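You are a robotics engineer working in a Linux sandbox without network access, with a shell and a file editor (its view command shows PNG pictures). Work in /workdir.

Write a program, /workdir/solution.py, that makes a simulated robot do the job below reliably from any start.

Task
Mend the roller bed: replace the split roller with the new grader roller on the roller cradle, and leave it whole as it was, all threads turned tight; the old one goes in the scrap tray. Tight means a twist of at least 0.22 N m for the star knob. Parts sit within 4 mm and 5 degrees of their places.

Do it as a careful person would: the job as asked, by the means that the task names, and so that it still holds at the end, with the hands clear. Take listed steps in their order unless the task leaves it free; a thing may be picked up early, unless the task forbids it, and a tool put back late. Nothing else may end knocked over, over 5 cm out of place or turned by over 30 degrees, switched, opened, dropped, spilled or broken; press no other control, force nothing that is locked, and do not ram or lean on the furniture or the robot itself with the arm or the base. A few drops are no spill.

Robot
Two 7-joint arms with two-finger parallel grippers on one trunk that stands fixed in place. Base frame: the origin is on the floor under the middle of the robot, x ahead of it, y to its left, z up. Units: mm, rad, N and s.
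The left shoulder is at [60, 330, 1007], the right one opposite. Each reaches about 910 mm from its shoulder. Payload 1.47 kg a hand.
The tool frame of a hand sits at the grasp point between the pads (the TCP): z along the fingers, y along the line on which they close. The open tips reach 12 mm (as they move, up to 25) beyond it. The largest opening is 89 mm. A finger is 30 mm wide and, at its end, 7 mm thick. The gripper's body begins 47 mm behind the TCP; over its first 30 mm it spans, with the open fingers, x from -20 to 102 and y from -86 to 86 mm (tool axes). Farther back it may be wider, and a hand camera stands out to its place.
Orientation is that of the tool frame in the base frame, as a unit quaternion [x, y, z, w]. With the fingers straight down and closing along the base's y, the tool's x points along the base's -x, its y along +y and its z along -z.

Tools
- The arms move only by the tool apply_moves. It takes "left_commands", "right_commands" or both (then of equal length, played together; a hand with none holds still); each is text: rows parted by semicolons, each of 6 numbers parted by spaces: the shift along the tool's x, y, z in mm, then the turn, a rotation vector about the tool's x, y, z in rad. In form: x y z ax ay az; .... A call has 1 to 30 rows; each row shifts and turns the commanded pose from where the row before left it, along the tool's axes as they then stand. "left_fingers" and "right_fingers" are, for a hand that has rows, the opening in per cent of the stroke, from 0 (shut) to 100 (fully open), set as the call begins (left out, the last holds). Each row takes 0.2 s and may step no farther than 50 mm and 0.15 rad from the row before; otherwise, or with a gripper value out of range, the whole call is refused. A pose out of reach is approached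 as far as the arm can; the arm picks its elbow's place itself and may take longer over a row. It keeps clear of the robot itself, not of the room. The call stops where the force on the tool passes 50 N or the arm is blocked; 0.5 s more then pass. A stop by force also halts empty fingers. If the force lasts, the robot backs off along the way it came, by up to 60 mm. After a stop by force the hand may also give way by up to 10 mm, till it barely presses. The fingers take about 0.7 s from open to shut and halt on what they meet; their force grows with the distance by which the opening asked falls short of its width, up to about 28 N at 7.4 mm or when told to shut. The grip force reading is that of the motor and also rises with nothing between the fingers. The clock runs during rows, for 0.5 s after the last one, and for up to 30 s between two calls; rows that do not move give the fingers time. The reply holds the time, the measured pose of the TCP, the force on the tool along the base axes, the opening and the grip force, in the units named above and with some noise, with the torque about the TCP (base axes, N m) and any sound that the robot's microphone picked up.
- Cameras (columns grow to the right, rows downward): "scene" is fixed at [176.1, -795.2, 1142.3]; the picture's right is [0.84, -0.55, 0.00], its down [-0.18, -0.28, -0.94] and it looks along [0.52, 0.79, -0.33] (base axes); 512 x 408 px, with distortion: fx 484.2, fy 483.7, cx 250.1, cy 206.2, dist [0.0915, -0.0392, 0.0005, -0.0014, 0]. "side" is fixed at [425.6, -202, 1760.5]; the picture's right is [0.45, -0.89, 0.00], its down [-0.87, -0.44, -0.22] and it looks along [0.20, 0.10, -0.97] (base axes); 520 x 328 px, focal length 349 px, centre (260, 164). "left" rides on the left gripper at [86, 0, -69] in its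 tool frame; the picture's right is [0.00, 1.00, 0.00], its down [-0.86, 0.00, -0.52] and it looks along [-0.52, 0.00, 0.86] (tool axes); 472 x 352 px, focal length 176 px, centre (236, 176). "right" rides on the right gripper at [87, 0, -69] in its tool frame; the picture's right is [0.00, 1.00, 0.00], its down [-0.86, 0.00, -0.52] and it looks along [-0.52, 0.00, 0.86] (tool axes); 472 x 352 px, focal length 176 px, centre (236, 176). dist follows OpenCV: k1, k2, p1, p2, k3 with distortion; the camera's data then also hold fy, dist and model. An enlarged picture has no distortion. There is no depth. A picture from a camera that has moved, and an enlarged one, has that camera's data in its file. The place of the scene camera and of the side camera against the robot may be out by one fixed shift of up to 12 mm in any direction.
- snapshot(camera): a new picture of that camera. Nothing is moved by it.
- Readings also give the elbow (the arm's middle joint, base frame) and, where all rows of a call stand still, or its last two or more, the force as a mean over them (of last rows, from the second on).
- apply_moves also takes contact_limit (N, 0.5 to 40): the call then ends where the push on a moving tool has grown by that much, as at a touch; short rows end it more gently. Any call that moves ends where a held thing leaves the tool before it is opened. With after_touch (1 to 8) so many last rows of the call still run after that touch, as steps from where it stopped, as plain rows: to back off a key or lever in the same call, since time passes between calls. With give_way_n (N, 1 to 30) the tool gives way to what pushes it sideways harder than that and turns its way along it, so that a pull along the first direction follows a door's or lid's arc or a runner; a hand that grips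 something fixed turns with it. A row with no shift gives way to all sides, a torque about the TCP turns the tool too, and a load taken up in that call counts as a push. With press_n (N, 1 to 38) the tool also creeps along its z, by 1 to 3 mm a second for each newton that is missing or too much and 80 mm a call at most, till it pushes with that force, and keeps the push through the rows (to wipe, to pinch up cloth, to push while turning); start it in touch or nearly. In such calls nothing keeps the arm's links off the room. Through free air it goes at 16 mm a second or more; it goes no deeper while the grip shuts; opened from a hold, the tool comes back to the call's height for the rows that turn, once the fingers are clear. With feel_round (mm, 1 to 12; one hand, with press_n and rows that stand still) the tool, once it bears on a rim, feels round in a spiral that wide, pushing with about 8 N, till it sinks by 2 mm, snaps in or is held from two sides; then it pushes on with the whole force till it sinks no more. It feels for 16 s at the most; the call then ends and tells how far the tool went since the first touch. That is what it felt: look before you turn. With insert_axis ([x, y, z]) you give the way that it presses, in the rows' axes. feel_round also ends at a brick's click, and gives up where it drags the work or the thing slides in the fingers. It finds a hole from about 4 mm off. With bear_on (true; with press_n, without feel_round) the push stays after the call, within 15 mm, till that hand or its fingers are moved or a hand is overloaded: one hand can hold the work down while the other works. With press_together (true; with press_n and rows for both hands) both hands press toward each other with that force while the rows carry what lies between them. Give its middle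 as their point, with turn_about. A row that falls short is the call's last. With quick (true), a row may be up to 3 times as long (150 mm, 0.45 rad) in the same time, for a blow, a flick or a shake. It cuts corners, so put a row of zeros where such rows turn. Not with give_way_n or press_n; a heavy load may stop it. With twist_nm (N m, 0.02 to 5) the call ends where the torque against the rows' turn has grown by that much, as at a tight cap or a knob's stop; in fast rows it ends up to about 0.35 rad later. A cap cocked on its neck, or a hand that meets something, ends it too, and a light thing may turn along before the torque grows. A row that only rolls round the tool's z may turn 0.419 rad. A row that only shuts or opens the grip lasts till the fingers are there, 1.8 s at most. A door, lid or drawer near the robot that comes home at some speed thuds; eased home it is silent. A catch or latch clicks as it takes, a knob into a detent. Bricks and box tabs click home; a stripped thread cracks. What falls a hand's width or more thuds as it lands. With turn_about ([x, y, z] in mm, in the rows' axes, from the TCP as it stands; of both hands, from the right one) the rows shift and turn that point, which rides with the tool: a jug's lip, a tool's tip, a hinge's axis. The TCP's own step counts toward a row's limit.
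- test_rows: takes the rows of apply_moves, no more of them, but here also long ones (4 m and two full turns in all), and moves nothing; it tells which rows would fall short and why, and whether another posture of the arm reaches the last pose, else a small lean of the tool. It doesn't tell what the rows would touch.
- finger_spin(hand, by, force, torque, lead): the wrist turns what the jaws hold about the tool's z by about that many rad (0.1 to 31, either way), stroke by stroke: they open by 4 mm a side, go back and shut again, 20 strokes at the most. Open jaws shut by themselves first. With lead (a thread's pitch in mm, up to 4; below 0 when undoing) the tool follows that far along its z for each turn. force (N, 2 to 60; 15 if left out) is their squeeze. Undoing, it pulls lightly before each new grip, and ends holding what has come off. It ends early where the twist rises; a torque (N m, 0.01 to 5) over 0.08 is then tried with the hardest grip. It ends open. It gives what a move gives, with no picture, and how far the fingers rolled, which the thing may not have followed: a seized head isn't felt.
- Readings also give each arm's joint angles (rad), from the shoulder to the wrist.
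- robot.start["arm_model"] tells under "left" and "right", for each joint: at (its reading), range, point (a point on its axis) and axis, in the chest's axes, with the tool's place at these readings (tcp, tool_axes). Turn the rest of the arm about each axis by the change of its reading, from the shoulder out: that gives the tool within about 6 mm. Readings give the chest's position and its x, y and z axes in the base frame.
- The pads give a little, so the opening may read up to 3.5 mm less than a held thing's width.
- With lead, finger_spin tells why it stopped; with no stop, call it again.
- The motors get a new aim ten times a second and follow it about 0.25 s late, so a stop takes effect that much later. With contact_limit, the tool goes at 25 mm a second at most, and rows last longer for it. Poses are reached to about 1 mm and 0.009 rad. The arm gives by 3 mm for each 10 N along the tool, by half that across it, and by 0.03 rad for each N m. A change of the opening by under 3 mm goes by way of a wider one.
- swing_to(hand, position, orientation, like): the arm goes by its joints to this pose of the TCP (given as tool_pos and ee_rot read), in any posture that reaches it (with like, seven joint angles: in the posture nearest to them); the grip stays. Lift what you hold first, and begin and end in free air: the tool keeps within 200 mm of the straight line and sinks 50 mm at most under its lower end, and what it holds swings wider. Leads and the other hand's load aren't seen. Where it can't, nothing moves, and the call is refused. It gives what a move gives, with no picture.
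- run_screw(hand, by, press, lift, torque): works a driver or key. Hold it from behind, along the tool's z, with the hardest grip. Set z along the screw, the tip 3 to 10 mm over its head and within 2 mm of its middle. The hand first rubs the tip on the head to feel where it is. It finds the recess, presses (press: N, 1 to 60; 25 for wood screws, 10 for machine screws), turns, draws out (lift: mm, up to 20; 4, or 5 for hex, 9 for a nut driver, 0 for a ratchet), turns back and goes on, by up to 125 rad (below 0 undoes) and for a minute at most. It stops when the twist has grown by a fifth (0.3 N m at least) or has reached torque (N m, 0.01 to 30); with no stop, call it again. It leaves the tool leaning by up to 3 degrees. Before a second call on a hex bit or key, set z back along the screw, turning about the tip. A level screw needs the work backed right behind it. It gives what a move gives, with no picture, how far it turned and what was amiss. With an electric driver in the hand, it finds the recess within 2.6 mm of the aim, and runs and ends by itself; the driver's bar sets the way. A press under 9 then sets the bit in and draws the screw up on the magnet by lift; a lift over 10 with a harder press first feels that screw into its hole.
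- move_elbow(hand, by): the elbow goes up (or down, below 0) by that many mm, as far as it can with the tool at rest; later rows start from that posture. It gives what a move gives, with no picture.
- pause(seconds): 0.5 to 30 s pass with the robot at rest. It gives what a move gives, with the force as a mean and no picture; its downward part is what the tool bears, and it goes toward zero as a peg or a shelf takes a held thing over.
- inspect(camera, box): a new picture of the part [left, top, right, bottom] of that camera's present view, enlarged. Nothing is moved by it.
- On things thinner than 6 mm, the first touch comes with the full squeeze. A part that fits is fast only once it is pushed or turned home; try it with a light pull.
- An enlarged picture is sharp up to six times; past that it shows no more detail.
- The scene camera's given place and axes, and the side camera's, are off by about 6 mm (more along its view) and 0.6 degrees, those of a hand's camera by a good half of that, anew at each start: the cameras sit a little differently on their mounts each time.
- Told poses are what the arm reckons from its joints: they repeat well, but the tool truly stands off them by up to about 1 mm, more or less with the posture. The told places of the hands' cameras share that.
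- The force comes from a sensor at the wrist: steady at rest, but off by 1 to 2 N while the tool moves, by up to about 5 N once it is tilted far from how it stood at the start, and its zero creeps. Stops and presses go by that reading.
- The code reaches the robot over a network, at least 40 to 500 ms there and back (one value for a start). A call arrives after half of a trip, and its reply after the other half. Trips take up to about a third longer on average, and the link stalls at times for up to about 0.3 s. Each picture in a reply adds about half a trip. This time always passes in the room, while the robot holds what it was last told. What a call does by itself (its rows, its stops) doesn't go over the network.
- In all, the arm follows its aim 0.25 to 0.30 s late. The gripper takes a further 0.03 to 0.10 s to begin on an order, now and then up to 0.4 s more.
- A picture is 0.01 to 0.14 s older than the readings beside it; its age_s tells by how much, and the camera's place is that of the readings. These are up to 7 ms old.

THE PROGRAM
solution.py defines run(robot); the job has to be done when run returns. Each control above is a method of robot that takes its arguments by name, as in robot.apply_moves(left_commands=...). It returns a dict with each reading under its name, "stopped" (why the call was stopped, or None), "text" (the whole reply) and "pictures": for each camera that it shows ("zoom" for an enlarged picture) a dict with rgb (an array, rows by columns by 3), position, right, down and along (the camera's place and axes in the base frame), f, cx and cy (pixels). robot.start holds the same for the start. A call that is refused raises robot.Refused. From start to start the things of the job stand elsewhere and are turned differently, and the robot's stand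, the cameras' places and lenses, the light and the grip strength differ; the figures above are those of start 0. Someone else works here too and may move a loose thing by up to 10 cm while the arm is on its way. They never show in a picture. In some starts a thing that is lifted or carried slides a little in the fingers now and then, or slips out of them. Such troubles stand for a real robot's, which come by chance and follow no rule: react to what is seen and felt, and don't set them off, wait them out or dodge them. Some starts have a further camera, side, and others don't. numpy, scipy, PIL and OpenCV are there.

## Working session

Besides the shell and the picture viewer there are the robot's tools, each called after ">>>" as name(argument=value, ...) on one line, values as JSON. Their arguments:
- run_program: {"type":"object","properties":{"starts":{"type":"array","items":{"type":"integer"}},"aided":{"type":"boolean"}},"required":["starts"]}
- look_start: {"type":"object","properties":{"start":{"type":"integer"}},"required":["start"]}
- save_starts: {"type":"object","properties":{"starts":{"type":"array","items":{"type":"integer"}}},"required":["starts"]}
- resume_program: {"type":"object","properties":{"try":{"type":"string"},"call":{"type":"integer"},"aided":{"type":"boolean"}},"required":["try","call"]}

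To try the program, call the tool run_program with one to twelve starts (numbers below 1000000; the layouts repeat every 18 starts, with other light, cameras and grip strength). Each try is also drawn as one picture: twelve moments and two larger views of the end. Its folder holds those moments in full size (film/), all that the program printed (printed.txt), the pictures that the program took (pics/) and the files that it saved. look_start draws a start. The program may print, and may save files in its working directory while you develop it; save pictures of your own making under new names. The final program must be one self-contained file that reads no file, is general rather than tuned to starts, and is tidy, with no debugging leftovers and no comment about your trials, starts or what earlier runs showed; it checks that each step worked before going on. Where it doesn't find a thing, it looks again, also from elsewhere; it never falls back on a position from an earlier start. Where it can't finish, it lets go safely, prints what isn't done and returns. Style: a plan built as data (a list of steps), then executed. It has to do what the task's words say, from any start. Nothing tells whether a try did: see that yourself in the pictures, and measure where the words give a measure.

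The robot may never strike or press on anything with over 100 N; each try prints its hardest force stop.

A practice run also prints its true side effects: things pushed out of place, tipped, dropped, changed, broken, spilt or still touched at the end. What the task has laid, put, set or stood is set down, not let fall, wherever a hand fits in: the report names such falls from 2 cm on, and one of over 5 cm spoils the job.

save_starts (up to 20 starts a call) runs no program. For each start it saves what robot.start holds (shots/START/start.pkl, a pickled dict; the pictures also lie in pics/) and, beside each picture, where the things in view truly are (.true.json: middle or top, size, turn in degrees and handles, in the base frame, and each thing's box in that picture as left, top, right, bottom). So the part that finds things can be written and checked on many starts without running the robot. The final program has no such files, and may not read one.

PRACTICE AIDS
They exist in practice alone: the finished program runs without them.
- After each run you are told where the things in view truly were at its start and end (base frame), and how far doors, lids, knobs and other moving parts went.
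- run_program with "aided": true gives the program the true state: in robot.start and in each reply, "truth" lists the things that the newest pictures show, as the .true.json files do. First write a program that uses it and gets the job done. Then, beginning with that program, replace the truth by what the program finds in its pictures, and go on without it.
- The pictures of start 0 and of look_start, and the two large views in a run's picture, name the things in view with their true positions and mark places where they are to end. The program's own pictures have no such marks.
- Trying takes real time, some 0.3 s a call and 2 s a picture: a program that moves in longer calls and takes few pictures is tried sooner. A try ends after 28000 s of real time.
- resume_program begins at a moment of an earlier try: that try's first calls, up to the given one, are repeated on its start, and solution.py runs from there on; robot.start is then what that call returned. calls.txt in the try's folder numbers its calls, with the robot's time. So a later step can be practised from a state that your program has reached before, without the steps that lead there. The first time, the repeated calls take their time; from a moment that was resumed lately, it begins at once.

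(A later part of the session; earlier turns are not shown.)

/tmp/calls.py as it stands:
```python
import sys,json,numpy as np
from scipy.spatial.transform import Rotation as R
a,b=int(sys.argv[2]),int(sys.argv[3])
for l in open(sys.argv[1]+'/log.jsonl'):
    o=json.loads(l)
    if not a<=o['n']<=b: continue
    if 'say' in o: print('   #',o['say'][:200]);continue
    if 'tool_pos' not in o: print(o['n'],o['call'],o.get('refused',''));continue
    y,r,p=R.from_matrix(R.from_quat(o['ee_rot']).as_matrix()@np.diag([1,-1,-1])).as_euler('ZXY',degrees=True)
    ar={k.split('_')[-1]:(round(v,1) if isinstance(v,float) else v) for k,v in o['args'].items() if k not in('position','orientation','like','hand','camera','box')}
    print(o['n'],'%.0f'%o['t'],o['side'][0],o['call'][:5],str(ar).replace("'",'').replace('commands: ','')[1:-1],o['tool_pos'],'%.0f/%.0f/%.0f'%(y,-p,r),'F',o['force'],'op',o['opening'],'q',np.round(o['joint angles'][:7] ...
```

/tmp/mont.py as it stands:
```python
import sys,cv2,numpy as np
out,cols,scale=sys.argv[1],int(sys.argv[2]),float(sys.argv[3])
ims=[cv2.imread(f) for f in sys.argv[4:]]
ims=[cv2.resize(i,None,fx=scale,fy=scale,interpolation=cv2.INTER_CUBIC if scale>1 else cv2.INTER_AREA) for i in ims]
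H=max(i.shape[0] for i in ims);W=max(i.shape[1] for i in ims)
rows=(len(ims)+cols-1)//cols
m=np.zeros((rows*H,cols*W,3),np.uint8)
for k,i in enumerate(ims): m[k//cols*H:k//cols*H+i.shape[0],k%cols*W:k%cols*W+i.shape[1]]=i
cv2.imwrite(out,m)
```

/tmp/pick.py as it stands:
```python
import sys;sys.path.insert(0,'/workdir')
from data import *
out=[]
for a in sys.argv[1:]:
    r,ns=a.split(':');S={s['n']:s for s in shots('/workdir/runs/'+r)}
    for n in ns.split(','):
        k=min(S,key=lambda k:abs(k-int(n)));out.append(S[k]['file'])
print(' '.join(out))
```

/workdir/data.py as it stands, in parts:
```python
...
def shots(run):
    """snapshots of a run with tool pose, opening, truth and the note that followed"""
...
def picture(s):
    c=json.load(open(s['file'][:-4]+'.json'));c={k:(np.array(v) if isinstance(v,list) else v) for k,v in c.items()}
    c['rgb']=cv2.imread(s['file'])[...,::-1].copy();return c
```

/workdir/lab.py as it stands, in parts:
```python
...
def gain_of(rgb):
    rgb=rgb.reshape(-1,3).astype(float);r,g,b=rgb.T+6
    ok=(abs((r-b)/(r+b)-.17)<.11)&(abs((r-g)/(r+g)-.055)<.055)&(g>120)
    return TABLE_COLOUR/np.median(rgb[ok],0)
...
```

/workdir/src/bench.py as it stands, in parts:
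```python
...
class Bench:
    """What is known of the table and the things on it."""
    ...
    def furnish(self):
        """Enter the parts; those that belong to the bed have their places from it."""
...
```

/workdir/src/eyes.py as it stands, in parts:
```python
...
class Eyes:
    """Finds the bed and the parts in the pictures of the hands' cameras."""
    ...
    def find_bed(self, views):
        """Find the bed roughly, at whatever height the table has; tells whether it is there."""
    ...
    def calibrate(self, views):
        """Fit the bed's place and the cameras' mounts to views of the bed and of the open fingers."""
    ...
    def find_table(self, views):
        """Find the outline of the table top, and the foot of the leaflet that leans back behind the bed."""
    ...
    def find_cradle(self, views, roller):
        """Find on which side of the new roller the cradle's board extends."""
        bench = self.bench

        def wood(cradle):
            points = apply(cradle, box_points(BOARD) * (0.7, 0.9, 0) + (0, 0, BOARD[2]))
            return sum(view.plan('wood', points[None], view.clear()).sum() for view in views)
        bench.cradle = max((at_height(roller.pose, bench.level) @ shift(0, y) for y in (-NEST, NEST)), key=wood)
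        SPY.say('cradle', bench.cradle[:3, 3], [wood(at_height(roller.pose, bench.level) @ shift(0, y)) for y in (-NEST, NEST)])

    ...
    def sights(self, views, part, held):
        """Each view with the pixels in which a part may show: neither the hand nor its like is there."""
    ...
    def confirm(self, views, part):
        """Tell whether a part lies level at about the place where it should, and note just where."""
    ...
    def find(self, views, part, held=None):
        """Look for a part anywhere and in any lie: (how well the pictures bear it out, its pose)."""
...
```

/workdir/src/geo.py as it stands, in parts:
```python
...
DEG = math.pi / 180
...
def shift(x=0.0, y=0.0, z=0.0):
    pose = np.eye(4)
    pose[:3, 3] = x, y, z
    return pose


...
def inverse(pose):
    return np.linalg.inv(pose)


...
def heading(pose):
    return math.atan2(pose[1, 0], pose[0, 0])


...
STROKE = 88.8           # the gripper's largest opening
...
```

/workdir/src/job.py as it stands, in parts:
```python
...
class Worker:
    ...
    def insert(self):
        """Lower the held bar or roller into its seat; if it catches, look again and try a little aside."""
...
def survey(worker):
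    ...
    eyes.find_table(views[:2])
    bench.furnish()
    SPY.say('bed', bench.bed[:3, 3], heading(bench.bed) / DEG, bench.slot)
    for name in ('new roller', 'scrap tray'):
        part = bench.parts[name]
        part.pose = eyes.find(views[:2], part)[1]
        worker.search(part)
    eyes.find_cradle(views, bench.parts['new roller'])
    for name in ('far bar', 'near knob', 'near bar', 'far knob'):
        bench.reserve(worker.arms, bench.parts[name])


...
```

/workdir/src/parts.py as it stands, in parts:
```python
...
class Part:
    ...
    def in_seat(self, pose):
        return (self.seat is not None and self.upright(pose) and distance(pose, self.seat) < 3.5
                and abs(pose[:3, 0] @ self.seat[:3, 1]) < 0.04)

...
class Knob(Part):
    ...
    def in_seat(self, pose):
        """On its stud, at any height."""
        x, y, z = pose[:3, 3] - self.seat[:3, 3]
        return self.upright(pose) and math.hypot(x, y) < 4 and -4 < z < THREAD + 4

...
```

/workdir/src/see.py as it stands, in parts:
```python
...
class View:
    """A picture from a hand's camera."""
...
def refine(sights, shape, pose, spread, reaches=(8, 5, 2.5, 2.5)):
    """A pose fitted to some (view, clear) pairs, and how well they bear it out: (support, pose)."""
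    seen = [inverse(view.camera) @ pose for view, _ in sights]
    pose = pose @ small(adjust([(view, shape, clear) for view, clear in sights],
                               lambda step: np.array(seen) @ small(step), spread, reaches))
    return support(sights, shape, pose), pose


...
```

```bash
cd /workdir; python3 /tmp/mont.py view/m1.png 3 1.3 $(python3 /tmp/pick.py 024_start43:243,296,304,356,364,394); cat data.py
```

```text
import json,glob,os,numpy as np,cv2
from scipy.spatial.transform import Rotation as Rot
def shots(run):
    """snapshots of a run with tool pose, opening, truth and the note that followed"""
    L=[json.loads(l) for l in open(run+'/log.jsonl')];out=[];step='';last={}
    files=sorted((f for f in glob.glob(run+'/pics/*.png') if not os.path.basename(f).startswith('000_')),key=lambda f:int(os.path.basename(f).split('_')[0]));k=0
    for i,o in enumerate(L):
        if 'tool_pos' in o: last[o['side']]=o
        if o.get('say','').startswith('STEP'): step=o['say'][5:]
        if o.get('call') in('snapshot','inspect') and 'refused' not in o:
            f=files[k:k+1];k+=1
            if not f: continue
            assert f[0].endswith('zoom.png' if o['call']=='inspect' else o['side']+'.png'),(f,o['n'])
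            o={**last[o['side']],**o}
            T=np.eye(4);T[:3,3]=o['tool_pos'];T[:3,:3]=Rot.from_quat(o['ee_rot']).as_matrix()
            says=[]
            for x in L[i+1:i+5]:
                if 'say' in x: says.append(x['say'])
                elif x.get('call')!='inspect': break
            out.append(dict(file=f[0],tool=T,opening=o['opening'],truth=o.get('truth',[]),side=o['side'],n=o['n'],step=step,says=says,zoom=o['call']=='inspect',ff=o['finger_force']))
    return out
def picture(s):
    c=json.load(open(s['file'][:-4]+'.json'));c={k:(np.array(v) if isinstance(v,list) else v) for k,v in c.items()}
    c['rgb']=cv2.imread(s['file'])[...,::-1].copy();return c
```

View /workdir/view/m1.png

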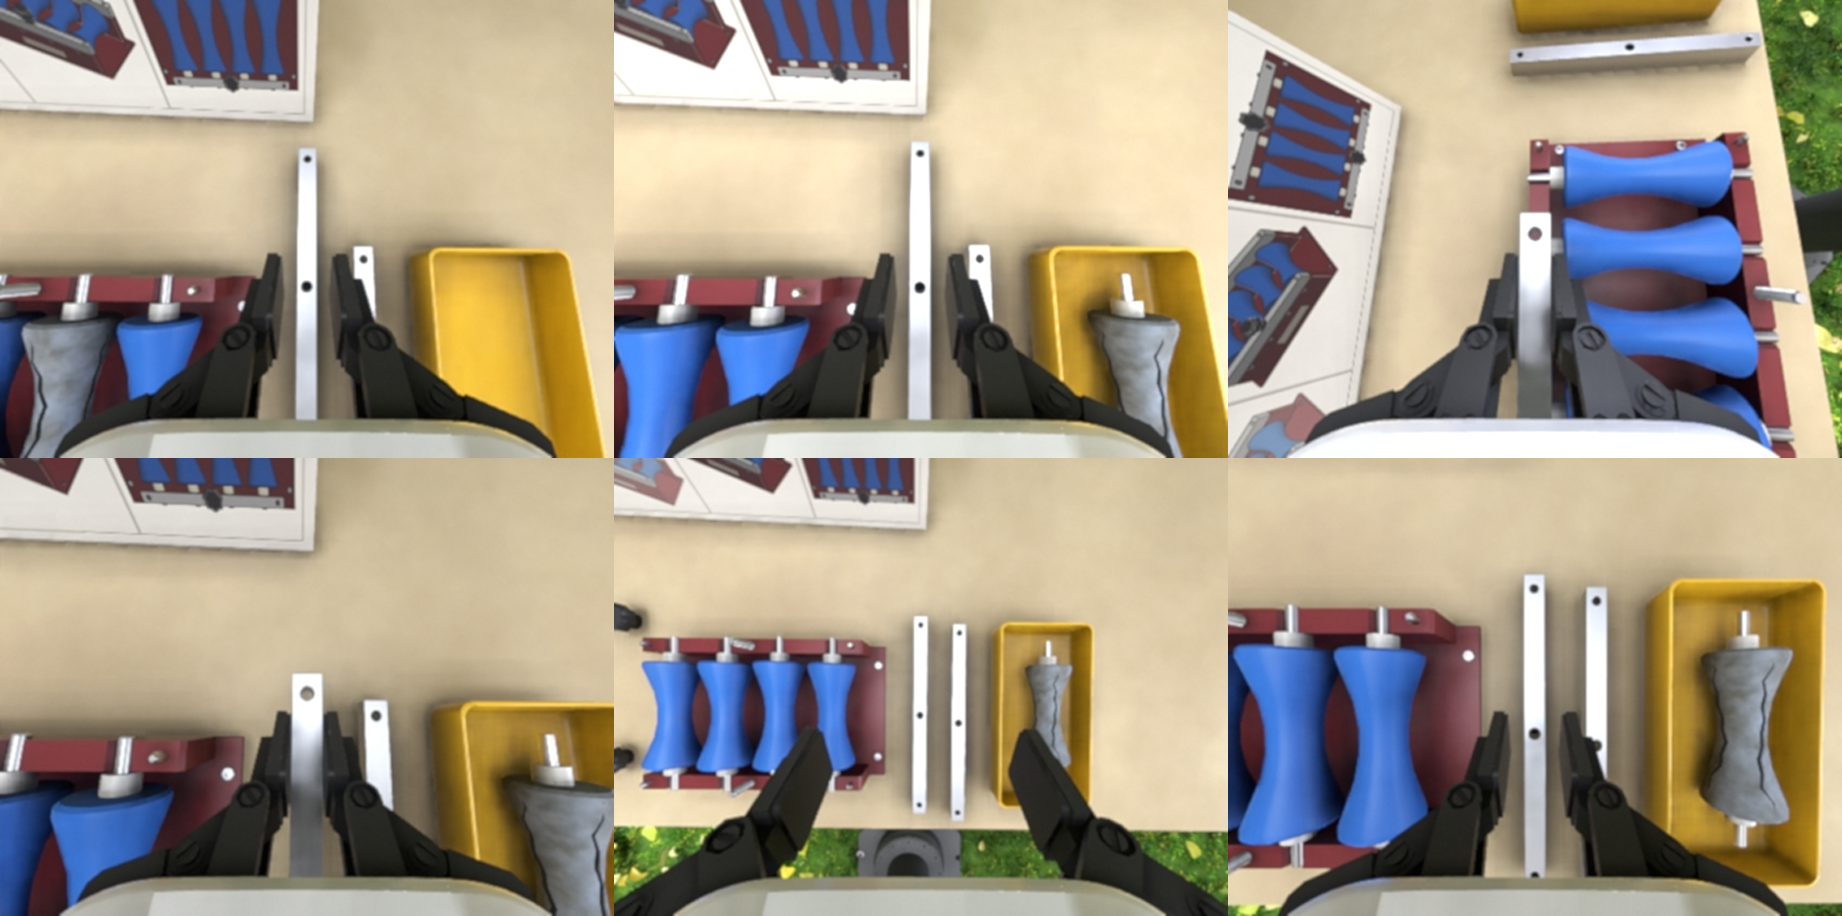

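```bash
cd /workdir; cat /tmp/replay.py; cat runs/023_start43/printed.txt; tail -40 runs/023_start43/calls.txt; ls runs/023_start43/pics | tail -20; python3 - <<'E'
import json,glob,collections,numpy as np
d=collections.defaultdict(list)
for f in sorted(glob.glob('runs/0[12]*/log.jsonl')):
    if int(f[5:8])<17: continue
    for l in open(f):
        o=json.loads(l)
        s=o.get('say','')
        if s.startswith('in hand'):
            w=s.split(); d[w[3]].append((float(w[4]),f[5:-10],o['n']))
for k,v in d.items():
    v.sort(); print(k,len(v),np.percentile([x[0] for x in v],[5,25,50,75]),v[:22])
E
```

```text
"""replay.py SOLUTION RUN... : run the same program against the log, and save the inputs of find()"""
import sys,json,glob,os,pickle,time,numpy as np
sys.path.insert(0,'/workdir');os.chdir('/workdir')
from data import shots,picture
src=open(sys.argv[1]).read().replace("open('log.jsonl','w')","open('/dev/null','w')")
os.makedirs('/tmp/cases',exist_ok=True)
for r in sys.argv[2:]:
    st=int(r.split('start')[1]);L=[o for o in map(json.loads,open(r+'/log.jsonl')) if 'call' in o];S={s['n']:s for s in shots(r)}
    class Robot:
        class Refused(Exception): pass
        start=pickle.load(open(f'shots/{st}/start.pkl','rb'));k=0;truth=[]
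        def __getattr__(s,name):
            def call(**a):
                o=L[s.k];s.k+=1;assert o['call']==name,(o,name)
                if 'refused' in o: raise s.Refused(o['refused'])
                rep={'stopped':o.get('stopped'),'clock':o['t']};s.n=o['n']
                for key in ('tool_pos','ee_rot','force','moment','opening','finger_force','joint angles'):
                    for sd in ('left','right'):
                        if key in o and o['side']==sd: rep[f'{sd}_{key}']=o[key]
                        if sd+key in o: rep[f'{sd}_{key}']=o[sd+key]
                if name in('snapshot','inspect'):
                    rep['pictures']={('zoom' if name=='inspect' else a['camera']):picture(S[o['n']])};s.truth=(o.get('truth',[])+s.truth)[:60];s.fresh=o.get('truth',[])
                return rep
            return call
    G={};exec(compile(src,'sol','exec'),G);rob=Robot();find=G['Eyes'].find;t0=time.time()
    def hook(self,views,part,held=None):
        b=self.bench
        if rob.n>60:
            state=dict(bench={k:v for k,v in vars(b).items() if k not in('parts','failed')},parts={n:dict(vars(p)) for n,p in b.parts.items()},name=part.name,held=held and held.name,
                views=[{**vars(v),'rgb':np.round(v.rgb*100).astype(np.uint16)} for v in views],truth=rob.truth,start=st,n=rob.n,run=r)
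        out=find(self,views,part,held)
        if rob.n>60: state['was']=out;pickle.dump(state,open('/tmp/cases/%s_%04d.pkl'%(os.path.basename(r),rob.n),'wb'))
        return out
    G['Eyes'].find=hook
    try: G['run'](rob)
    except AssertionError as e: print('diverged',str(e)[:200])
    print(r,rob.k,len(L),'%.0f s'%(time.time()-t0),flush=True)
Setback: the far bar slipped out of the fingers.
Stopped: no hand can get at the far bar. Not done: put the far keeper bar back; put the near keeper bar back; screw the far star knob on tight; screw the near star knob on tight
304 646.0 s apply_moves
305 647.2 s pause
306 647.5 s snapshot
307 657.0 s apply_moves
308 658.3 s apply_moves
309 659.6 s pause
310 659.9 s snapshot
311 662.9 s apply_moves
312 666.3 s apply_moves
313 667.8 s apply_moves
314 670.6 s apply_moves
315 672.2 s apply_moves
316 676.3 s apply_moves
317 677.6 s pause
318 678.0 s snapshot
319 679.7 s apply_moves
320 683.9 s apply_moves
321 685.1 s apply_moves
322 686.8 s apply_moves
323 689.1 s apply_moves
324 691.1 s apply_moves
325 692.5 s apply_moves
326 693.8 s pause
327 694.0 s snapshot
328 695.6 s apply_moves
329 699.1 s swing_to
330 700.8 s apply_moves
331 702.1 s pause
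332 702.4 s snapshot
333 710.7 s apply_moves
334 712.0 s pause
335 712.3 s snapshot
336 715.1 s apply_moves
337 716.4 s pause
338 716.7 s snapshot
339 719.6 s apply_moves
340 720.9 s pause
341 721.2 s snapshot
342 730.4 s apply_moves
343 732.4 s swing_to
345_left.json
345_left.png
349_left.json
349_left.png
352_left.json
352_left.png
356_left.json
356_left.png
365_left.json
365_left.png
374_left.json
374_left.png
379_left.json
379_left.png
383_left.json
383_left.png
386_left.json
386_left.png
389_left.json
389_left.png
knob 218 [0.4585 0.59   0.64   0.69  ] [(0.22, '017_start3', 99), (0.35, '017_start3', 222), (0.37, '019_start13', 134), (0.41, '020_start2', 190), (0.41, '022_start4', 218), (0.42, '019_start2', 145), (0.43, '020_start9', 630), (0.44, '017_start4', 178), (0.44, '017_start6', 182), (0.45, '017_start9', 167), (0.45, '020_start2', 186), (0.46, '019_start2', 140), (0.46, '020_start9', 407), (0.46, '020_start9', 471), (0.47, '021_start8', 225), (0.48, '017_start9', 72), (0.48, '020_start9', 536), (0.48, '021_start8', 233), (0.49, '024_start50', 386), (0.5, '022_start12', 357), (0.5, '022_start4', 312), (0.52, '017_start6', 186)]
bar 178 [0.6455 0.71   0.75   0.7875] [(-0.01, '022_start8', 345), (-0.0, '024_start43', 304), (-0.0, '024_start43', 312), (-0.0, '024_start43', 320), (-0.0, '024_start43', 329), (-0.0, '024_start43', 337), (-0.0, '024_start43', 346), (0.12, '024_start43', 356), (0.62, '021_start3', 306), (0.65, '018_start3', 299), (0.66, '018_start3', 233), (0.67, '018_start17', 327), (0.67, '024_start43', 236), (0.68, '018_start17', 260), (0.68, '018_start9', 236), (0.68, '021_start17', 421), (0.68, '021_start3', 398), (0.68, '021_start9', 442), (0.69, '017_start6', 341), (0.69, '018_start16', 234), (0.69, '018_start4', 306), (0.69, '020_start5', 445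)]
roller 170 [0.47 0.51 0.57 0.63] [(0.42, '022_start2', 329), (0.44, '018_start15', 296), (0.44, '022_start4', 511), (0.45, '021_start1', 340), (0.46, '017_start4', 680), (0.46, '017_start9', 239), (0.46, '017_start9', 702), (0.46, '021_start8', 466), (0.47, '017_start4', 825), (0.47, '017_start4', 924), (0.47, '017_start9', 332), (0.47, '018_start17', 286), (0.47, '018_start4', 284), (0.47, '018_start9', 264), (0.47, '021_start3', 375), (0.47, '021_start9', 279), (0.47, '022_start16', 408), (0.48, '017_start9', 423), (0.48, '018_start4', 259), (0.48, '020_start15', 335), (0.49, '017_start4', 874), (0.49, '017_start9', 286)]
```

```bash
cd /workdir; python3 /tmp/mont.py view/m1.png 4 1.0 runs/023_start43/pics/{345,349,352,356,365,374,379,383,386,389}_left.png; ls runs/023_start43/pics | tail -34 | grep png; python3 /tmp/calls.py runs/022_start8 335 352
```

```text
298_right.png
305_right.png
310_left.png
320_left.png
327_left.png
332_left.png
342_left.png
345_left.png
349_left.png
352_left.png
356_left.png
365_left.png
374_left.png
379_left.png
383_left.png
386_left.png
389_left.png
335 756 l apply 2 [785.6, 13.9, 850.7] -24/30/-6 F [-0.2, 1.0, -2.4] op 19.9 q [0.5, 1.0, -0.1, 1.1, 0.3, 0.5, -0.2]   
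336 760 l apply 14 [604.3, 15.1, 878.6] 0/49/-45 F [-0.1, 0.5, -2.5] op 19.9 q [-0.4, 1.0, 1.2, 2.2, 0.5, -0.9, -0.3]   
337 764 r apply fingers: 34.3, 13 [567.3, -40.1, 902.9] 0/-0/45 F [0.4, -0.8, 0.7] op 30.8 q [0.1, 0.4, 0.2, 1.9, 1.0, 0.9, -0.4]   
338 768 r apply limit: 6, 17 [567.1, -18.2, 881.1] 0/-0/45 F [0.2, -2.1, -0.5] op 30.4 q [0.2, 0.4, 0.2, 1.9, 1.0, 0.8, -0.4] stopped in row 16 (right hand): the force on the tool changed by as mu  
339 770 r apply fingers: 0.0, 2 [567.2, -17.7, 882.1] 0/0/45 F [0.0, -0.6, 1.3] op 16.0 q [0.2, 0.4, 0.2, 1.9, 1.0, 0.8, -0.4]   
340 771 r apply fingers: 34.3, 2 [567.2, -18.0, 881.8] 0/0/45 F [-0.1, -1.6, 0.2] op 30.4 q [0.2, 0.4, 0.2, 1.9, 1.0, 0.8, -0.4]   
341 774 r apply 8 [567.2, -61.0, 924.4] 0/0/45 F [0.2, -0.7, 0.5] op 30.4 q [0.1, 0.3, 0.2, 2.0, 1.0, 0.9, -0.4]   
342 777 r apply 13 [517.4, -560.3, 1007.4] -26/0/0 F [0.1, 0.2, 0.0] op 30.4 q [-0.3, 0.1, -0.2, 1.8, 0.0, 1.2, -0.0]   
   # SETBACK the right hand did not get hold of the far bar
343 782 l apply 15 [743.2, -90.3, 818.4] -0/49/-1 F [0.1, 0.4, -2.7] op 19.9 q [1.2, 1.4, -1.1, 1.2, 0.9, 0.4, 0.4]   
344 pause 
345 snapshot 
   # in hand far bar -0.01 [-0.16, 0.0, -11.45] -0.47
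346 786 l apply limit: 10, 4 [741.8, -91.5, 803.7] -0/49/0 F [-0.1, 0.5, -2.7] op 19.9 q [1.2, 1.4, -1.1, 1.2, 0.9, 0.4, 0.5]   
347 790 l apply limit: 4, 18 [742.9, -92.1, 767.5] -0/49/0 F [0.0, 1.2, -0.5] op 19.9 q [1.2, 1.5, -1.1, 1.1, 0.8, 0.3, 0.5] stopped in row 18 (left hand): the force on the tool changed by as muc  
348 791 l apply fingers: 27.6, 2 [742.9, -92.2, 767.5] -0/49/0 F [0.0, 1.0, -0.6] op 25.0 q [1.2, 1.5, -1.1, 1.1, 0.8, 0.3, 0.5]   
349 794 l apply 6 [743.2, -92.1, 802.7] -0/49/0 F [0.2, 0.9, -0.6] op 25.0 q [1.2, 1.4, -1.1, 1.2, 0.8, 0.4, 0.5]   
350 796 l apply 6 [742.8, -92.0, 939.4] -0/49/0 F [-0.2, 0.4, -0.6] op 25.0 q [1.3, 1.2, -1.2, 1.2, 0.8, 0.5, 0.4]   
351 798 l swing  [668.4, -92.6, 949.4] 0/30/0 F [0.3, 0.5, -0.9] op 25.0 q [0.7, 0.7, 0.0, 1.3, -0.5, 0.8, 1.0]   
352 800 l apply fingers: 100.0, 1 [668.5, -92.3, 948.9] -0/30/0 F [0.1, 0.6, -0.8] op 88.5 q [0.7, 0.7, 0.0, 1.3, -0.5, 0.8, 0.9]   
```

View /workdir/view/m1.png

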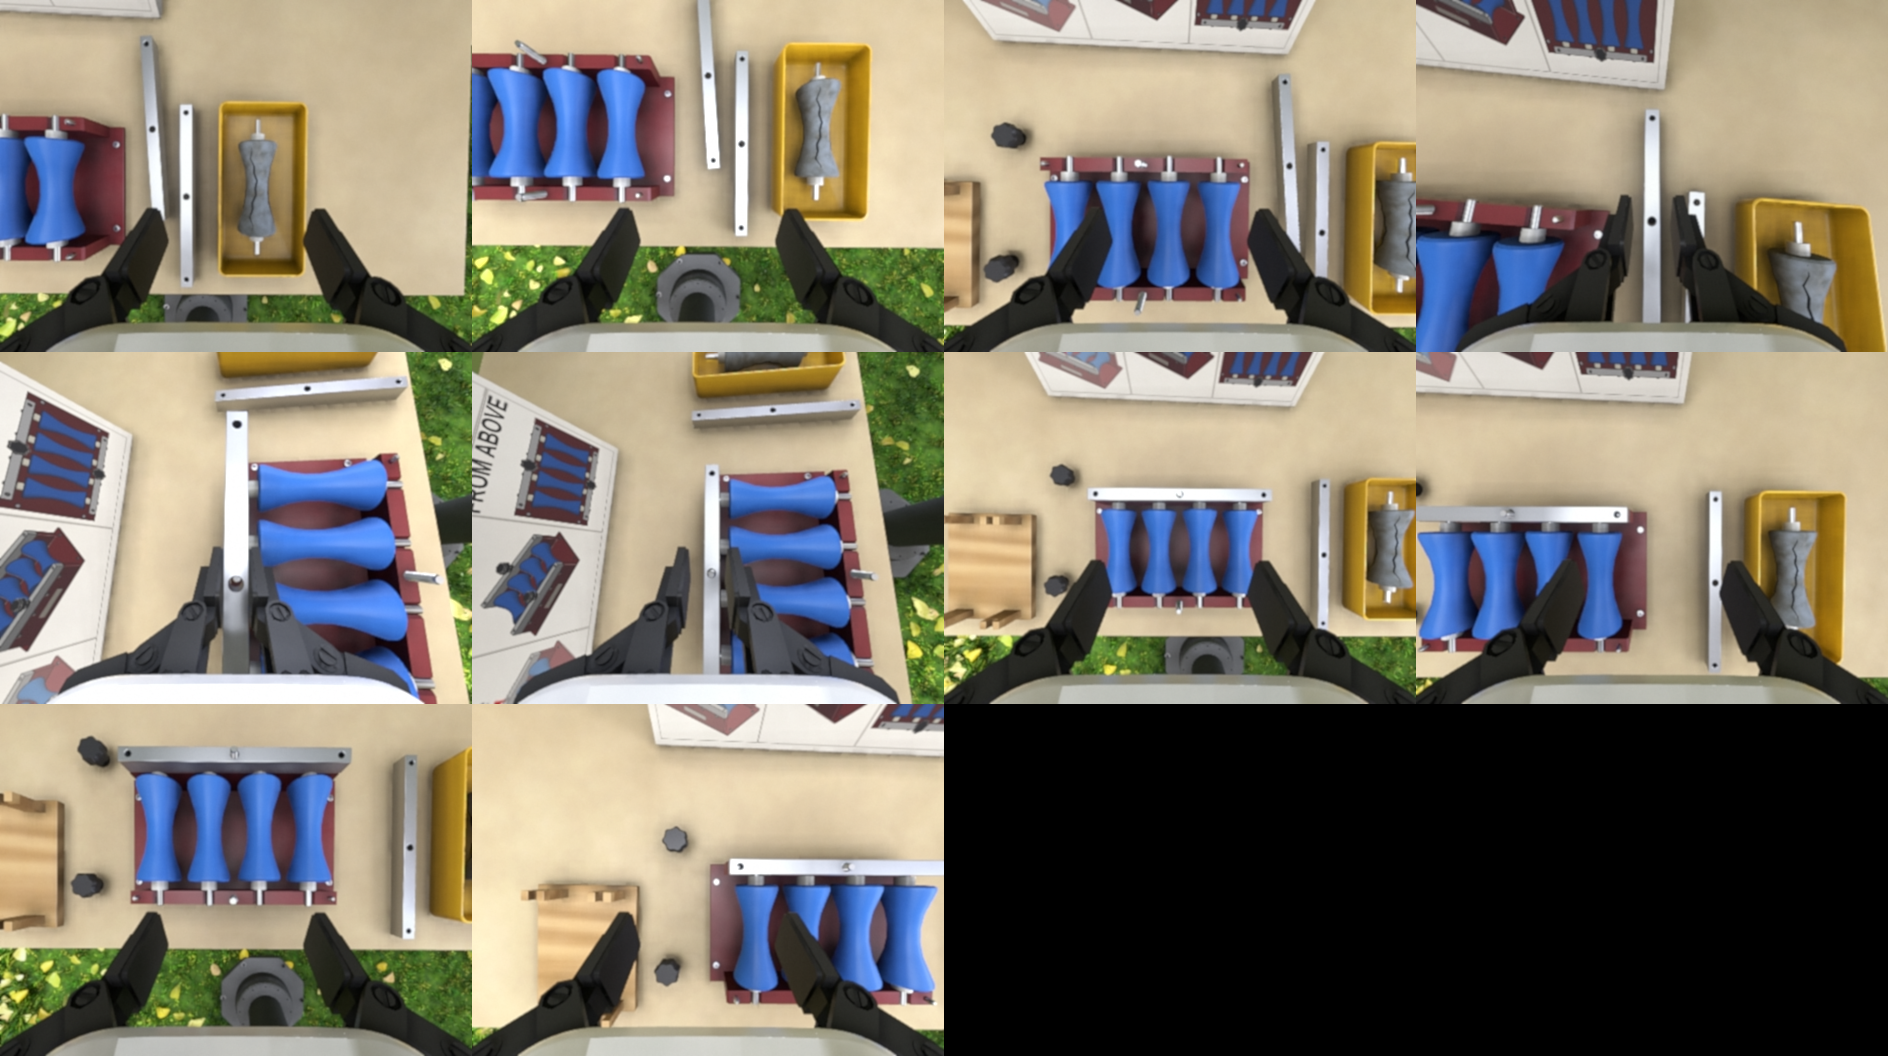

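```bash
cd /workdir; cat lab.py | head -40; cat runs/023_start43/pics/379_left.json; ls runs/023_start43/pics | grep png | head -14;  python3 - <<'E'
import json,glob,collections,numpy as np
d=collections.defaultdict(list)
for f in sorted(glob.glob('runs/0[12]*/log.jsonl')):
    if int(f[5:8])<17: continue
    for l in open(f):
        o=json.loads(l)
        s=o.get('say','')
        if s.startswith('confirm'):
            w=s.split(); z=float(s.split(']')[0].split(',')[-1]); d[w[1],w[2],z>780].append((float(w[3]),f[5:-10],o['n']))
for k,v in sorted(d.items()):
    v.sort(); print(k,len(v),np.percentile([x[0] for x in v],[5,25,50,75]).round(2),v[:10])
E
```

```text
import sys,time,types
sys.path.insert(0,'/workdir')
from data import *
np.set_printoptions(suppress=True,precision=2,linewidth=170)
for f in ('geo','parts','see','eyes','bench','job'): exec(compile(open(f'/workdir/src/{f}.py').read(),f,'exec'))
RUNS=sorted(glob.glob('/workdir/runs/01[34]*'))
def fake(s): return types.SimpleNamespace(side=s['side'],pose=s['tool'],opening=s['opening'])
def gain_of(rgb):
    rgb=rgb.reshape(-1,3).astype(float);r,g,b=rgb.T+6
    ok=(abs((r-b)/(r+b)-.17)<.11)&(abs((r-g)/(r+g)-.055)<.055)&(g>120)
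    return TABLE_COLOUR/np.median(rgb[ok],0)
def bed_truth(S):
    T=S[0]['truth']+S[1]['truth'];K=np.array([t['centre'] for t in T if t['name']=='star knob']);return shift((K[:,0].min()+K[:,0].max())/2,K[0,1],740)
def draw(v,E,k=3,box=None,res=None):
    im=cv2.resize(np.clip(v.rgb,0,255).astype(np.uint8)[...,::-1],None,fx=k,fy=k,interpolation=cv2.INTER_CUBIC)
    for e,p in zip(E,v.project(E[:,:3])):
        cv2.circle(im,tuple(np.round((p+.5)*k-.5).astype(int).tolist()),1,(0,255,0) if e[7]>.15 else (0,0,255),-1)
        if e[7]>.15: cv2.line(im,tuple(np.round((p+.5)*k-.5).astype(int).tolist()),tuple(np.round((e[5:7]+.5)*k-.5).astype(int).tolist()),(0,255,255),1)
    if box: im=im[box[1]*k:box[3]*k,box[0]*k:box[2]*k]
    return im
def grid(ims,cols,out='/workdir/view/m1.png'):
    H=max(i.shape[0] for i in ims);W=max(i.shape[1] for i in ims);rows=(len(ims)+cols-1)//cols
    m=np.zeros((rows*H,cols*W,3),np.uint8)
    for k,i in enumerate(ims): m[k//cols*H:k//cols*H+i.shape[0],k%cols*W:k%cols*W+i.shape[1]]=i
    cv2.imwrite(out,m)
def bed_shape0():
    blue=sum([placed(shift(0,v,45),roller_shape('blue'))[0][1] for v in (-90,30,90)],[])
    bars=[placed(shift(x,0,60)@turn(z=math.pi/2),bar_shape()) for x in(-WALL,WALL)]
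    return [('blue',blue),('silver',bars[0][0][1]+bars[1][0][1]),('dark',bars[0][1][1][::2]+bars[1][1][1][::2])]+frame_shape()
NOM=shift(86.6,0,-69.4);NOM[:3,:3]=Rotation.from_matrix(np.c_[[0,1,0],[-.8565,0,-.5162],[-.5162,0,.8565]]).as_matrix()
import pickle
def true_mounts():
    if os.path.exists('/tmp/mounts.pkl'): M=pickle.load(open('/tmp/mounts.pkl','rb'))
    else: M={}
    for r in RUNS:
        if (r,'left') in M: continue
        S=shots(r);B=bed_truth(S)
        for side,ss in(('left',[S[0]]+S[2:5]),('right',[S[1]]+S[5:8])):
            g=gain_of(picture(ss[0])['rgb']);m=NOM;V=[View(picture(s),fake(s),g,m) for s in ss]
            for reach in(10,5,2.5,2.5):
{"position": [758.4, 150.2, 1053.2], "right": [-0.0028, -1.0, 0.0005], "down": [-0.9998, 0.0029, 0.0205], "along": [-0.0205, -0.0005, -0.9998], "f": 176.2, "cx": 236.0, "cy": 176.0, "age_s": 0.044}000_left.png
000_right.png
000_scene.png
000_side.png
004_left.png
008_right.png
013_left.png
017_left.png
021_left.png
028_right.png
032_right.png
036_right.png
043_left.png
047_left.png
('far', 'bar', False) 162 [0.72 0.86 0.87 0.88] [(0.0, '019_start0', 176), (0.0, '019_start10', 165), (0.0, '019_start13', 177), (0.0, '019_start2', 186), (0.01, '021_start0', 406), (0.03, '021_start0', 435), (0.09, '021_start0', 359), (0.09, '021_start0', 381), (0.72, '022_start4', 469), (0.78, '020_start1', 404)]
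('far', 'bar', True) 32 [0.5  0.59 0.62 0.69] [(0.49, '019_start2', 254), (0.49, '021_start13', 420), (0.51, '021_start1', 432), (0.53, '019_start13', 241), (0.54, '018_start13', 330), (0.55, '024_start43', 445), (0.57, '021_start8', 492), (0.58, '022_start4', 587), (0.59, '021_start17', 428), (0.6, '019_start0', 473)]
('far', 'knob', False) 113 [0.67 0.74 0.76 0.78] [(0.0, '022_start0', 666), (0.06, '022_start0', 528), (0.06, '022_start0', 644), (0.07, '022_start0', 617), (0.56, '017_start9', 173), (0.66, '019_start13', 140), (0.67, '017_start13', 170), (0.68, '017_start4', 185), (0.68, '021_start17', 500), (0.68, '022_start17', 208)]
('near', 'bar', False) 129 [0.   0.84 0.86 0.87] [(0.0, '022_start0', 605), (0.0, '022_start14', 493), (0.0, '022_start14', 525), (0.0, '022_start14', 586), (0.0, '022_start14', 607), (0.0, '022_start14', 630), (0.0, '022_start14', 653), (0.0, '022_start14', 671), (0.0, '022_start14', 691), (0.0, '022_start14', 711)]
('near', 'bar', True) 26 [0.6  0.64 0.67 0.7 ] [(0.58, '021_start17', 451), (0.59, '018_start4', 338), (0.61, '018_start17', 361), (0.61, '024_start43', 465), (0.63, '020_start5', 474), (0.64, '021_start1', 453), (0.64, '022_start15', 576), (0.65, '018_start3', 328), (0.65, '021_start3', 428), (0.66, '020_start12', 359)]
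('near', 'knob', False) 129 [0.22 0.73 0.77 0.79] [(0.0, '021_start10', 465), (0.0, '021_start10', 701), (0.0, '022_start10', 211), (0.0, '022_start10', 424), (0.0, '022_start10', 448), (0.09, '022_start16', 372), (0.1, '022_start16', 348), (0.4, '021_start8', 520), (0.42, '017_start6', 82), (0.45, '021_start3', 122)]
('new', 'roller', False) 12 [0.79 0.82 0.83 0.83] [(0.78, '021_start1', 396), (0.8, '021_start1', 392), (0.82, '022_start0', 390), (0.82, '022_start0', 432), (0.83, '021_start9', 364), (0.83, '022_start0', 387), (0.83, '022_start0', 429), (0.83, '022_start10', 470), (0.83, '022_start10', 473), (0.83, '022_start4', 549)]
('new', 'roller', True) 80 [0.72 0.77 0.81 0.82] [(0.63, '021_start2', 117), (0.64, '021_start8', 148), (0.66, '022_start9', 162), (0.7, '022_start9', 118), (0.72, '022_start7', 300), (0.73, '018_start17', 315), (0.73, '020_start5', 429), (0.74, '021_start17', 409), (0.75, '021_start17', 223), (0.75, '021_start6', 213)]
('scrap', 'tray', False) 109 [0.49 0.68 0.74 0.82] [(0.22, '021_start10', 287), (0.46, '021_start2', 180), (0.47, '021_start17', 804), (0.49, '021_start17', 993), (0.49, '021_start17', 1584), (0.49, '021_start17', 1825), (0.5, '021_start17', 905), (0.5, '021_start17', 1802), (0.53, '021_start17', 922), (0.53, '022_start15', 182)]
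('split', 'roller', False) 186 [0.49 0.67 0.73 0.76] [(0.02, '021_start17', 1738), (0.02, '021_start17', 1802), (0.02, '021_start17', 1841), (0.03, '021_start17', 1712), (0.03, '021_start17', 1825), (0.04, '021_start17', 1625), (0.27, '022_start8', 438), (0.41, '021_start17', 1209), (0.45, '021_start17', 1190), (0.49, '024_start43', 373)]
```

```bash
cd /workdir; cat > /tmp/emu.py <<'E'
import sys;sys.path.insert(0,'/workdir')
from lab import *
class Say:
    def say(s,*a): print('  #',*a)
SPY=Say()
def told(p):
    T=shift(*p['position']);T[:3,:3]=Rotation.from_matrix(np.c_[p['right'],p['down'],p['along']]).as_matrix();return T
S=shots('runs/024_start43');M={s['side']:inverse(s['tool'])@told(picture(s)) for s in S[:2]}
bench=Bench();eyes=Eyes(None,bench);eyes.mounts=dict(M)
def view(name,opening=STROKE):
    f=f'runs/023_start43/pics/{name}.png';p=picture({'file':f});side=name.split('_')[1]
    eyes.gains.setdefault(side,gain_of(p['rgb']))
    return View(p,types.SimpleNamespace(side=side,pose=told(p)@inverse(M[side]),opening=opening),eyes.gains[side],eyes.mounts[side])
V=[view(n) for n in ('004_left','008_right')];print(eyes.find_bed(V));eyes.find_table(V)
V+=[view(n) for n in ('013_left','017_left','021_left','028_right','032_right','036_right')];print(eyes.calibrate(V));eyes.find_table(V[:2]);bench.furnish();print(bench.bed[:3,3])
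P=bench.parts
for n in P: P[n].seated=False;P[n].pose=None
P['new roller'].pose=P['new roller'].seat;P['new roller'].seated=True
P['near bar'].pose=shift(707,-90,750)
bar=P['far bar'];bar.pose=bar.seat
print(eyes.confirm([view('374_left',24.5)],bar))
print(eyes.find([view('379_left')],bar)[1])
W=[view(n) for n in ('383_left','386_left','389_left')]
sh,pose=eyes.find(W,bar);print(sh,pose,bar.seat,bar.in_seat(pose))
for VV in ([view('374_left',24.5)],W):
    si=eyes.sights(VV,bar,None)
    for shape in (bar.shape,bar.shape[:1]):
        sh,pose=refine(si,shape,bar.seat,(8,8,.5,.01,.01,.2));print(sh,pose[:3,3],heading(pose)/DEG)
        sh,pose=refine(si,shape,bar.seat,bar.freedom,(14,8,5,2.5));print('  free',sh,pose[:3,3],heading(pose)/DEG,pose[:3,2])
E
python3 /tmp/emu.py
```

```text
True
True
[720.04 150.14 739.82]
False
[[ -0.    -1.    -0.03 798.76]
 [  1.    -0.    -0.02 148.31]
 [  0.02  -0.03   1.   799.94]
 [  0.     0.     0.     1.  ]]
0.544912993415214 [[  0.     0.22   0.97 795.25]
 [  1.     0.    -0.   150.21]
 [ -0.     0.97  -0.22 804.73]
 [  0.     0.     0.     1.  ]] [[ -0.    -1.     0.   798.04]
 [  1.    -0.     0.   150.36]
 [  0.     0.     1.   799.82]
 [  0.     0.     0.     1.  ]] False
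0.4894483549550959 [797.11 150.36 799.97] 89.96304780869258
  free 0.4976100764155612 [795.7  150.65 805.05] 90.13102821277032 [ 0.1  -0.04  0.99]
0.7885431661434501 [797.13 150.62 800.  ] 89.97428546691988
  free 0.8343080113620033 [796.75 156.5  808.18] 89.88846280458078 [-0.03  0.02  1.  ]
0.5071594833650889 [798.53 149.47 800.33] 89.93706876352802
  free 0.5039007460672307 [799.03 149.55 800.44] 89.95037773341039 [-0.06 -0.    1.  ]
0.7882828046885582 [798.49 149.5  800.4 ] 89.97715594975121
  free 0.8052986631466591 [799.01 149.52 800.55] 89.9875140279282 [-0.07 -0.    1.  ]
```

```bash
cd /workdir; cat /tmp/real.py; python3 /tmp/real.py; for r in runs/023*; do echo $r; cat $r/printed.txt; done
```

```text
import json,glob,numpy as np
from scipy.spatial.transform import Rotation as R
tot=0
for r in sorted(glob.glob('/workdir/runs/0*')):
    try: L=[json.loads(l) for l in open(r+'/log.jsonl')]
    except Exception: continue
    step='';forced=-99;steps=0;st=int(r.split('start')[1]);y0=[-50,50,50,50,50,-50,50,150,100,50,150,100,50,100,0,0,100,50][st%18];x0=720 if st%18==7 else 670
    for i,o in enumerate(L):
        t=o.get('say','')
        if t.startswith('STEP'): step=t[5:];steps+=1
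        if t.startswith('DROP'): forced=o['n']
        if 'slipped' in t and o['n']-forced>6:
            C=[x for x in L[max(0,i-14):i] if 'tool_pos' in x]
            k=[j for j,x in enumerate(C) if x['opening']<6]
            j=k[0] if k else len(C)-1
            f=lambda x:str(np.round(np.array(x['tool_pos'])-(x0,y0,740)).astype(int).tolist())
            print(r[-11:],o['n'],step[:28],'|',f(C[j-1]),'->',f(C[j]),C[j].get('args'),C[j].get('heard',''),str(C[j].get('stopped'))[:50])
    tot+=steps
print(tot/11)
014_start28 247 put the near keeper bar back | [-12, -228, 68] -> [-12, -228, 125] {'left_commands': 4}  None
/015_start0 184 lift off the near keeper bar | [-78, -1, 119] -> [-36, -156, 119] {'right_commands': 14}  stopped in row 10 (right hand): the held thing lef
015_start19 460 screw the near star knob on  | [77, 374, 84] -> [24, 249, 97] {'left_commands': 26}  stopped in row 10 (left hand): the held thing left
017_start13 200 lift off the far keeper bar | [52, -214, 84] -> [54, -216, 67] {'left_commands': 2}  None
/017_start3 72 unscrew the near star knob | [-78, 0, 133] -> [-69, -307, 79] {'right_commands': 30}  stopped in row 27 (right hand): the held thing lef
019_start13 204 put the far keeper bar back | [91, -203, 64] -> [91, -202, 48] {'contact_limit': 4, 'right_commands': 18}  stopped in row 9 (right hand): the force on the to
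/020_start4 443 lift off the near keeper bar | [-79, 0, 78] -> [-78, 1, 113] {'contact_limit': 16, 'right_commands': 10}  None
021_start10 452 put the near keeper bar back | [2, 179, 27] -> [2, 180, 62] {'contact_limit': 16, 'left_commands': 10}  stopped in row 10 (left hand): the held thing left
021_start16 273 unscrew the far star knob | [187, 96, 70] -> [-11, 467, 72] {'left_commands': 30}  stopped in row 30 (left hand): the held thing left
/022_start0 397 put the new roller in the be | [67, 193, 93] -> [28, 70, 127] {'left_commands': 18}  stopped in row 12 (left hand): the held thing left
/022_start0 564 put the far keeper bar back | [-129, -1, 32] -> [-129, 0, 67] {'contact_limit': 16, 'right_commands': 10}  stopped in row 10 (right hand): the held thing lef
/022_start4 285 unscrew the far star knob | [-6, 520, 57] -> [-16, 513, 65] {'left_commands': 21}  stopped in row 7 (left hand): the held thing left 
/022_start4 427 lift off the far keeper bar | [28, -192, 68] -> [28, -193, 48] {'contact_limit': 4, 'left_commands': 18}  stopped in row 10 (left hand): the force on the to
024_start50 303 put the far keeper bar back | [74, -192, 31] -> [73, -192, 60] {'contact_limit': 16, 'right_commands': 10}  stopped in row 9 (right hand): the held thing left
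59.45454545454545
runs/023_start36
Setback: the near bar slipped out of the fingers.
The roller bed is mended.
runs/023_start38
Setback: the near bar slipped out of the fingers.
The roller bed is mended.
runs/023_start43
Setback: the far bar slipped out of the fingers.
Stopped: no hand can get at the far bar. Not done: put the far keeper bar back; put the near keeper bar back; screw the far star knob on tight; screw the near star knob on tight
runs/023_start44
Setback: the far knob slipped out of the fingers.
Setback: the near bar slipped out of the fingers.
The roller bed is mended.
runs/023_start46
The roller bed is mended.
runs/023_start50
Setback: the near bar slipped out of the fingers.
The roller bed is mended.
runs/023_start51
The roller bed is mended.
runs/023_start53
Setback: the far bar slipped out of the fingers.
The roller bed is mended.
```

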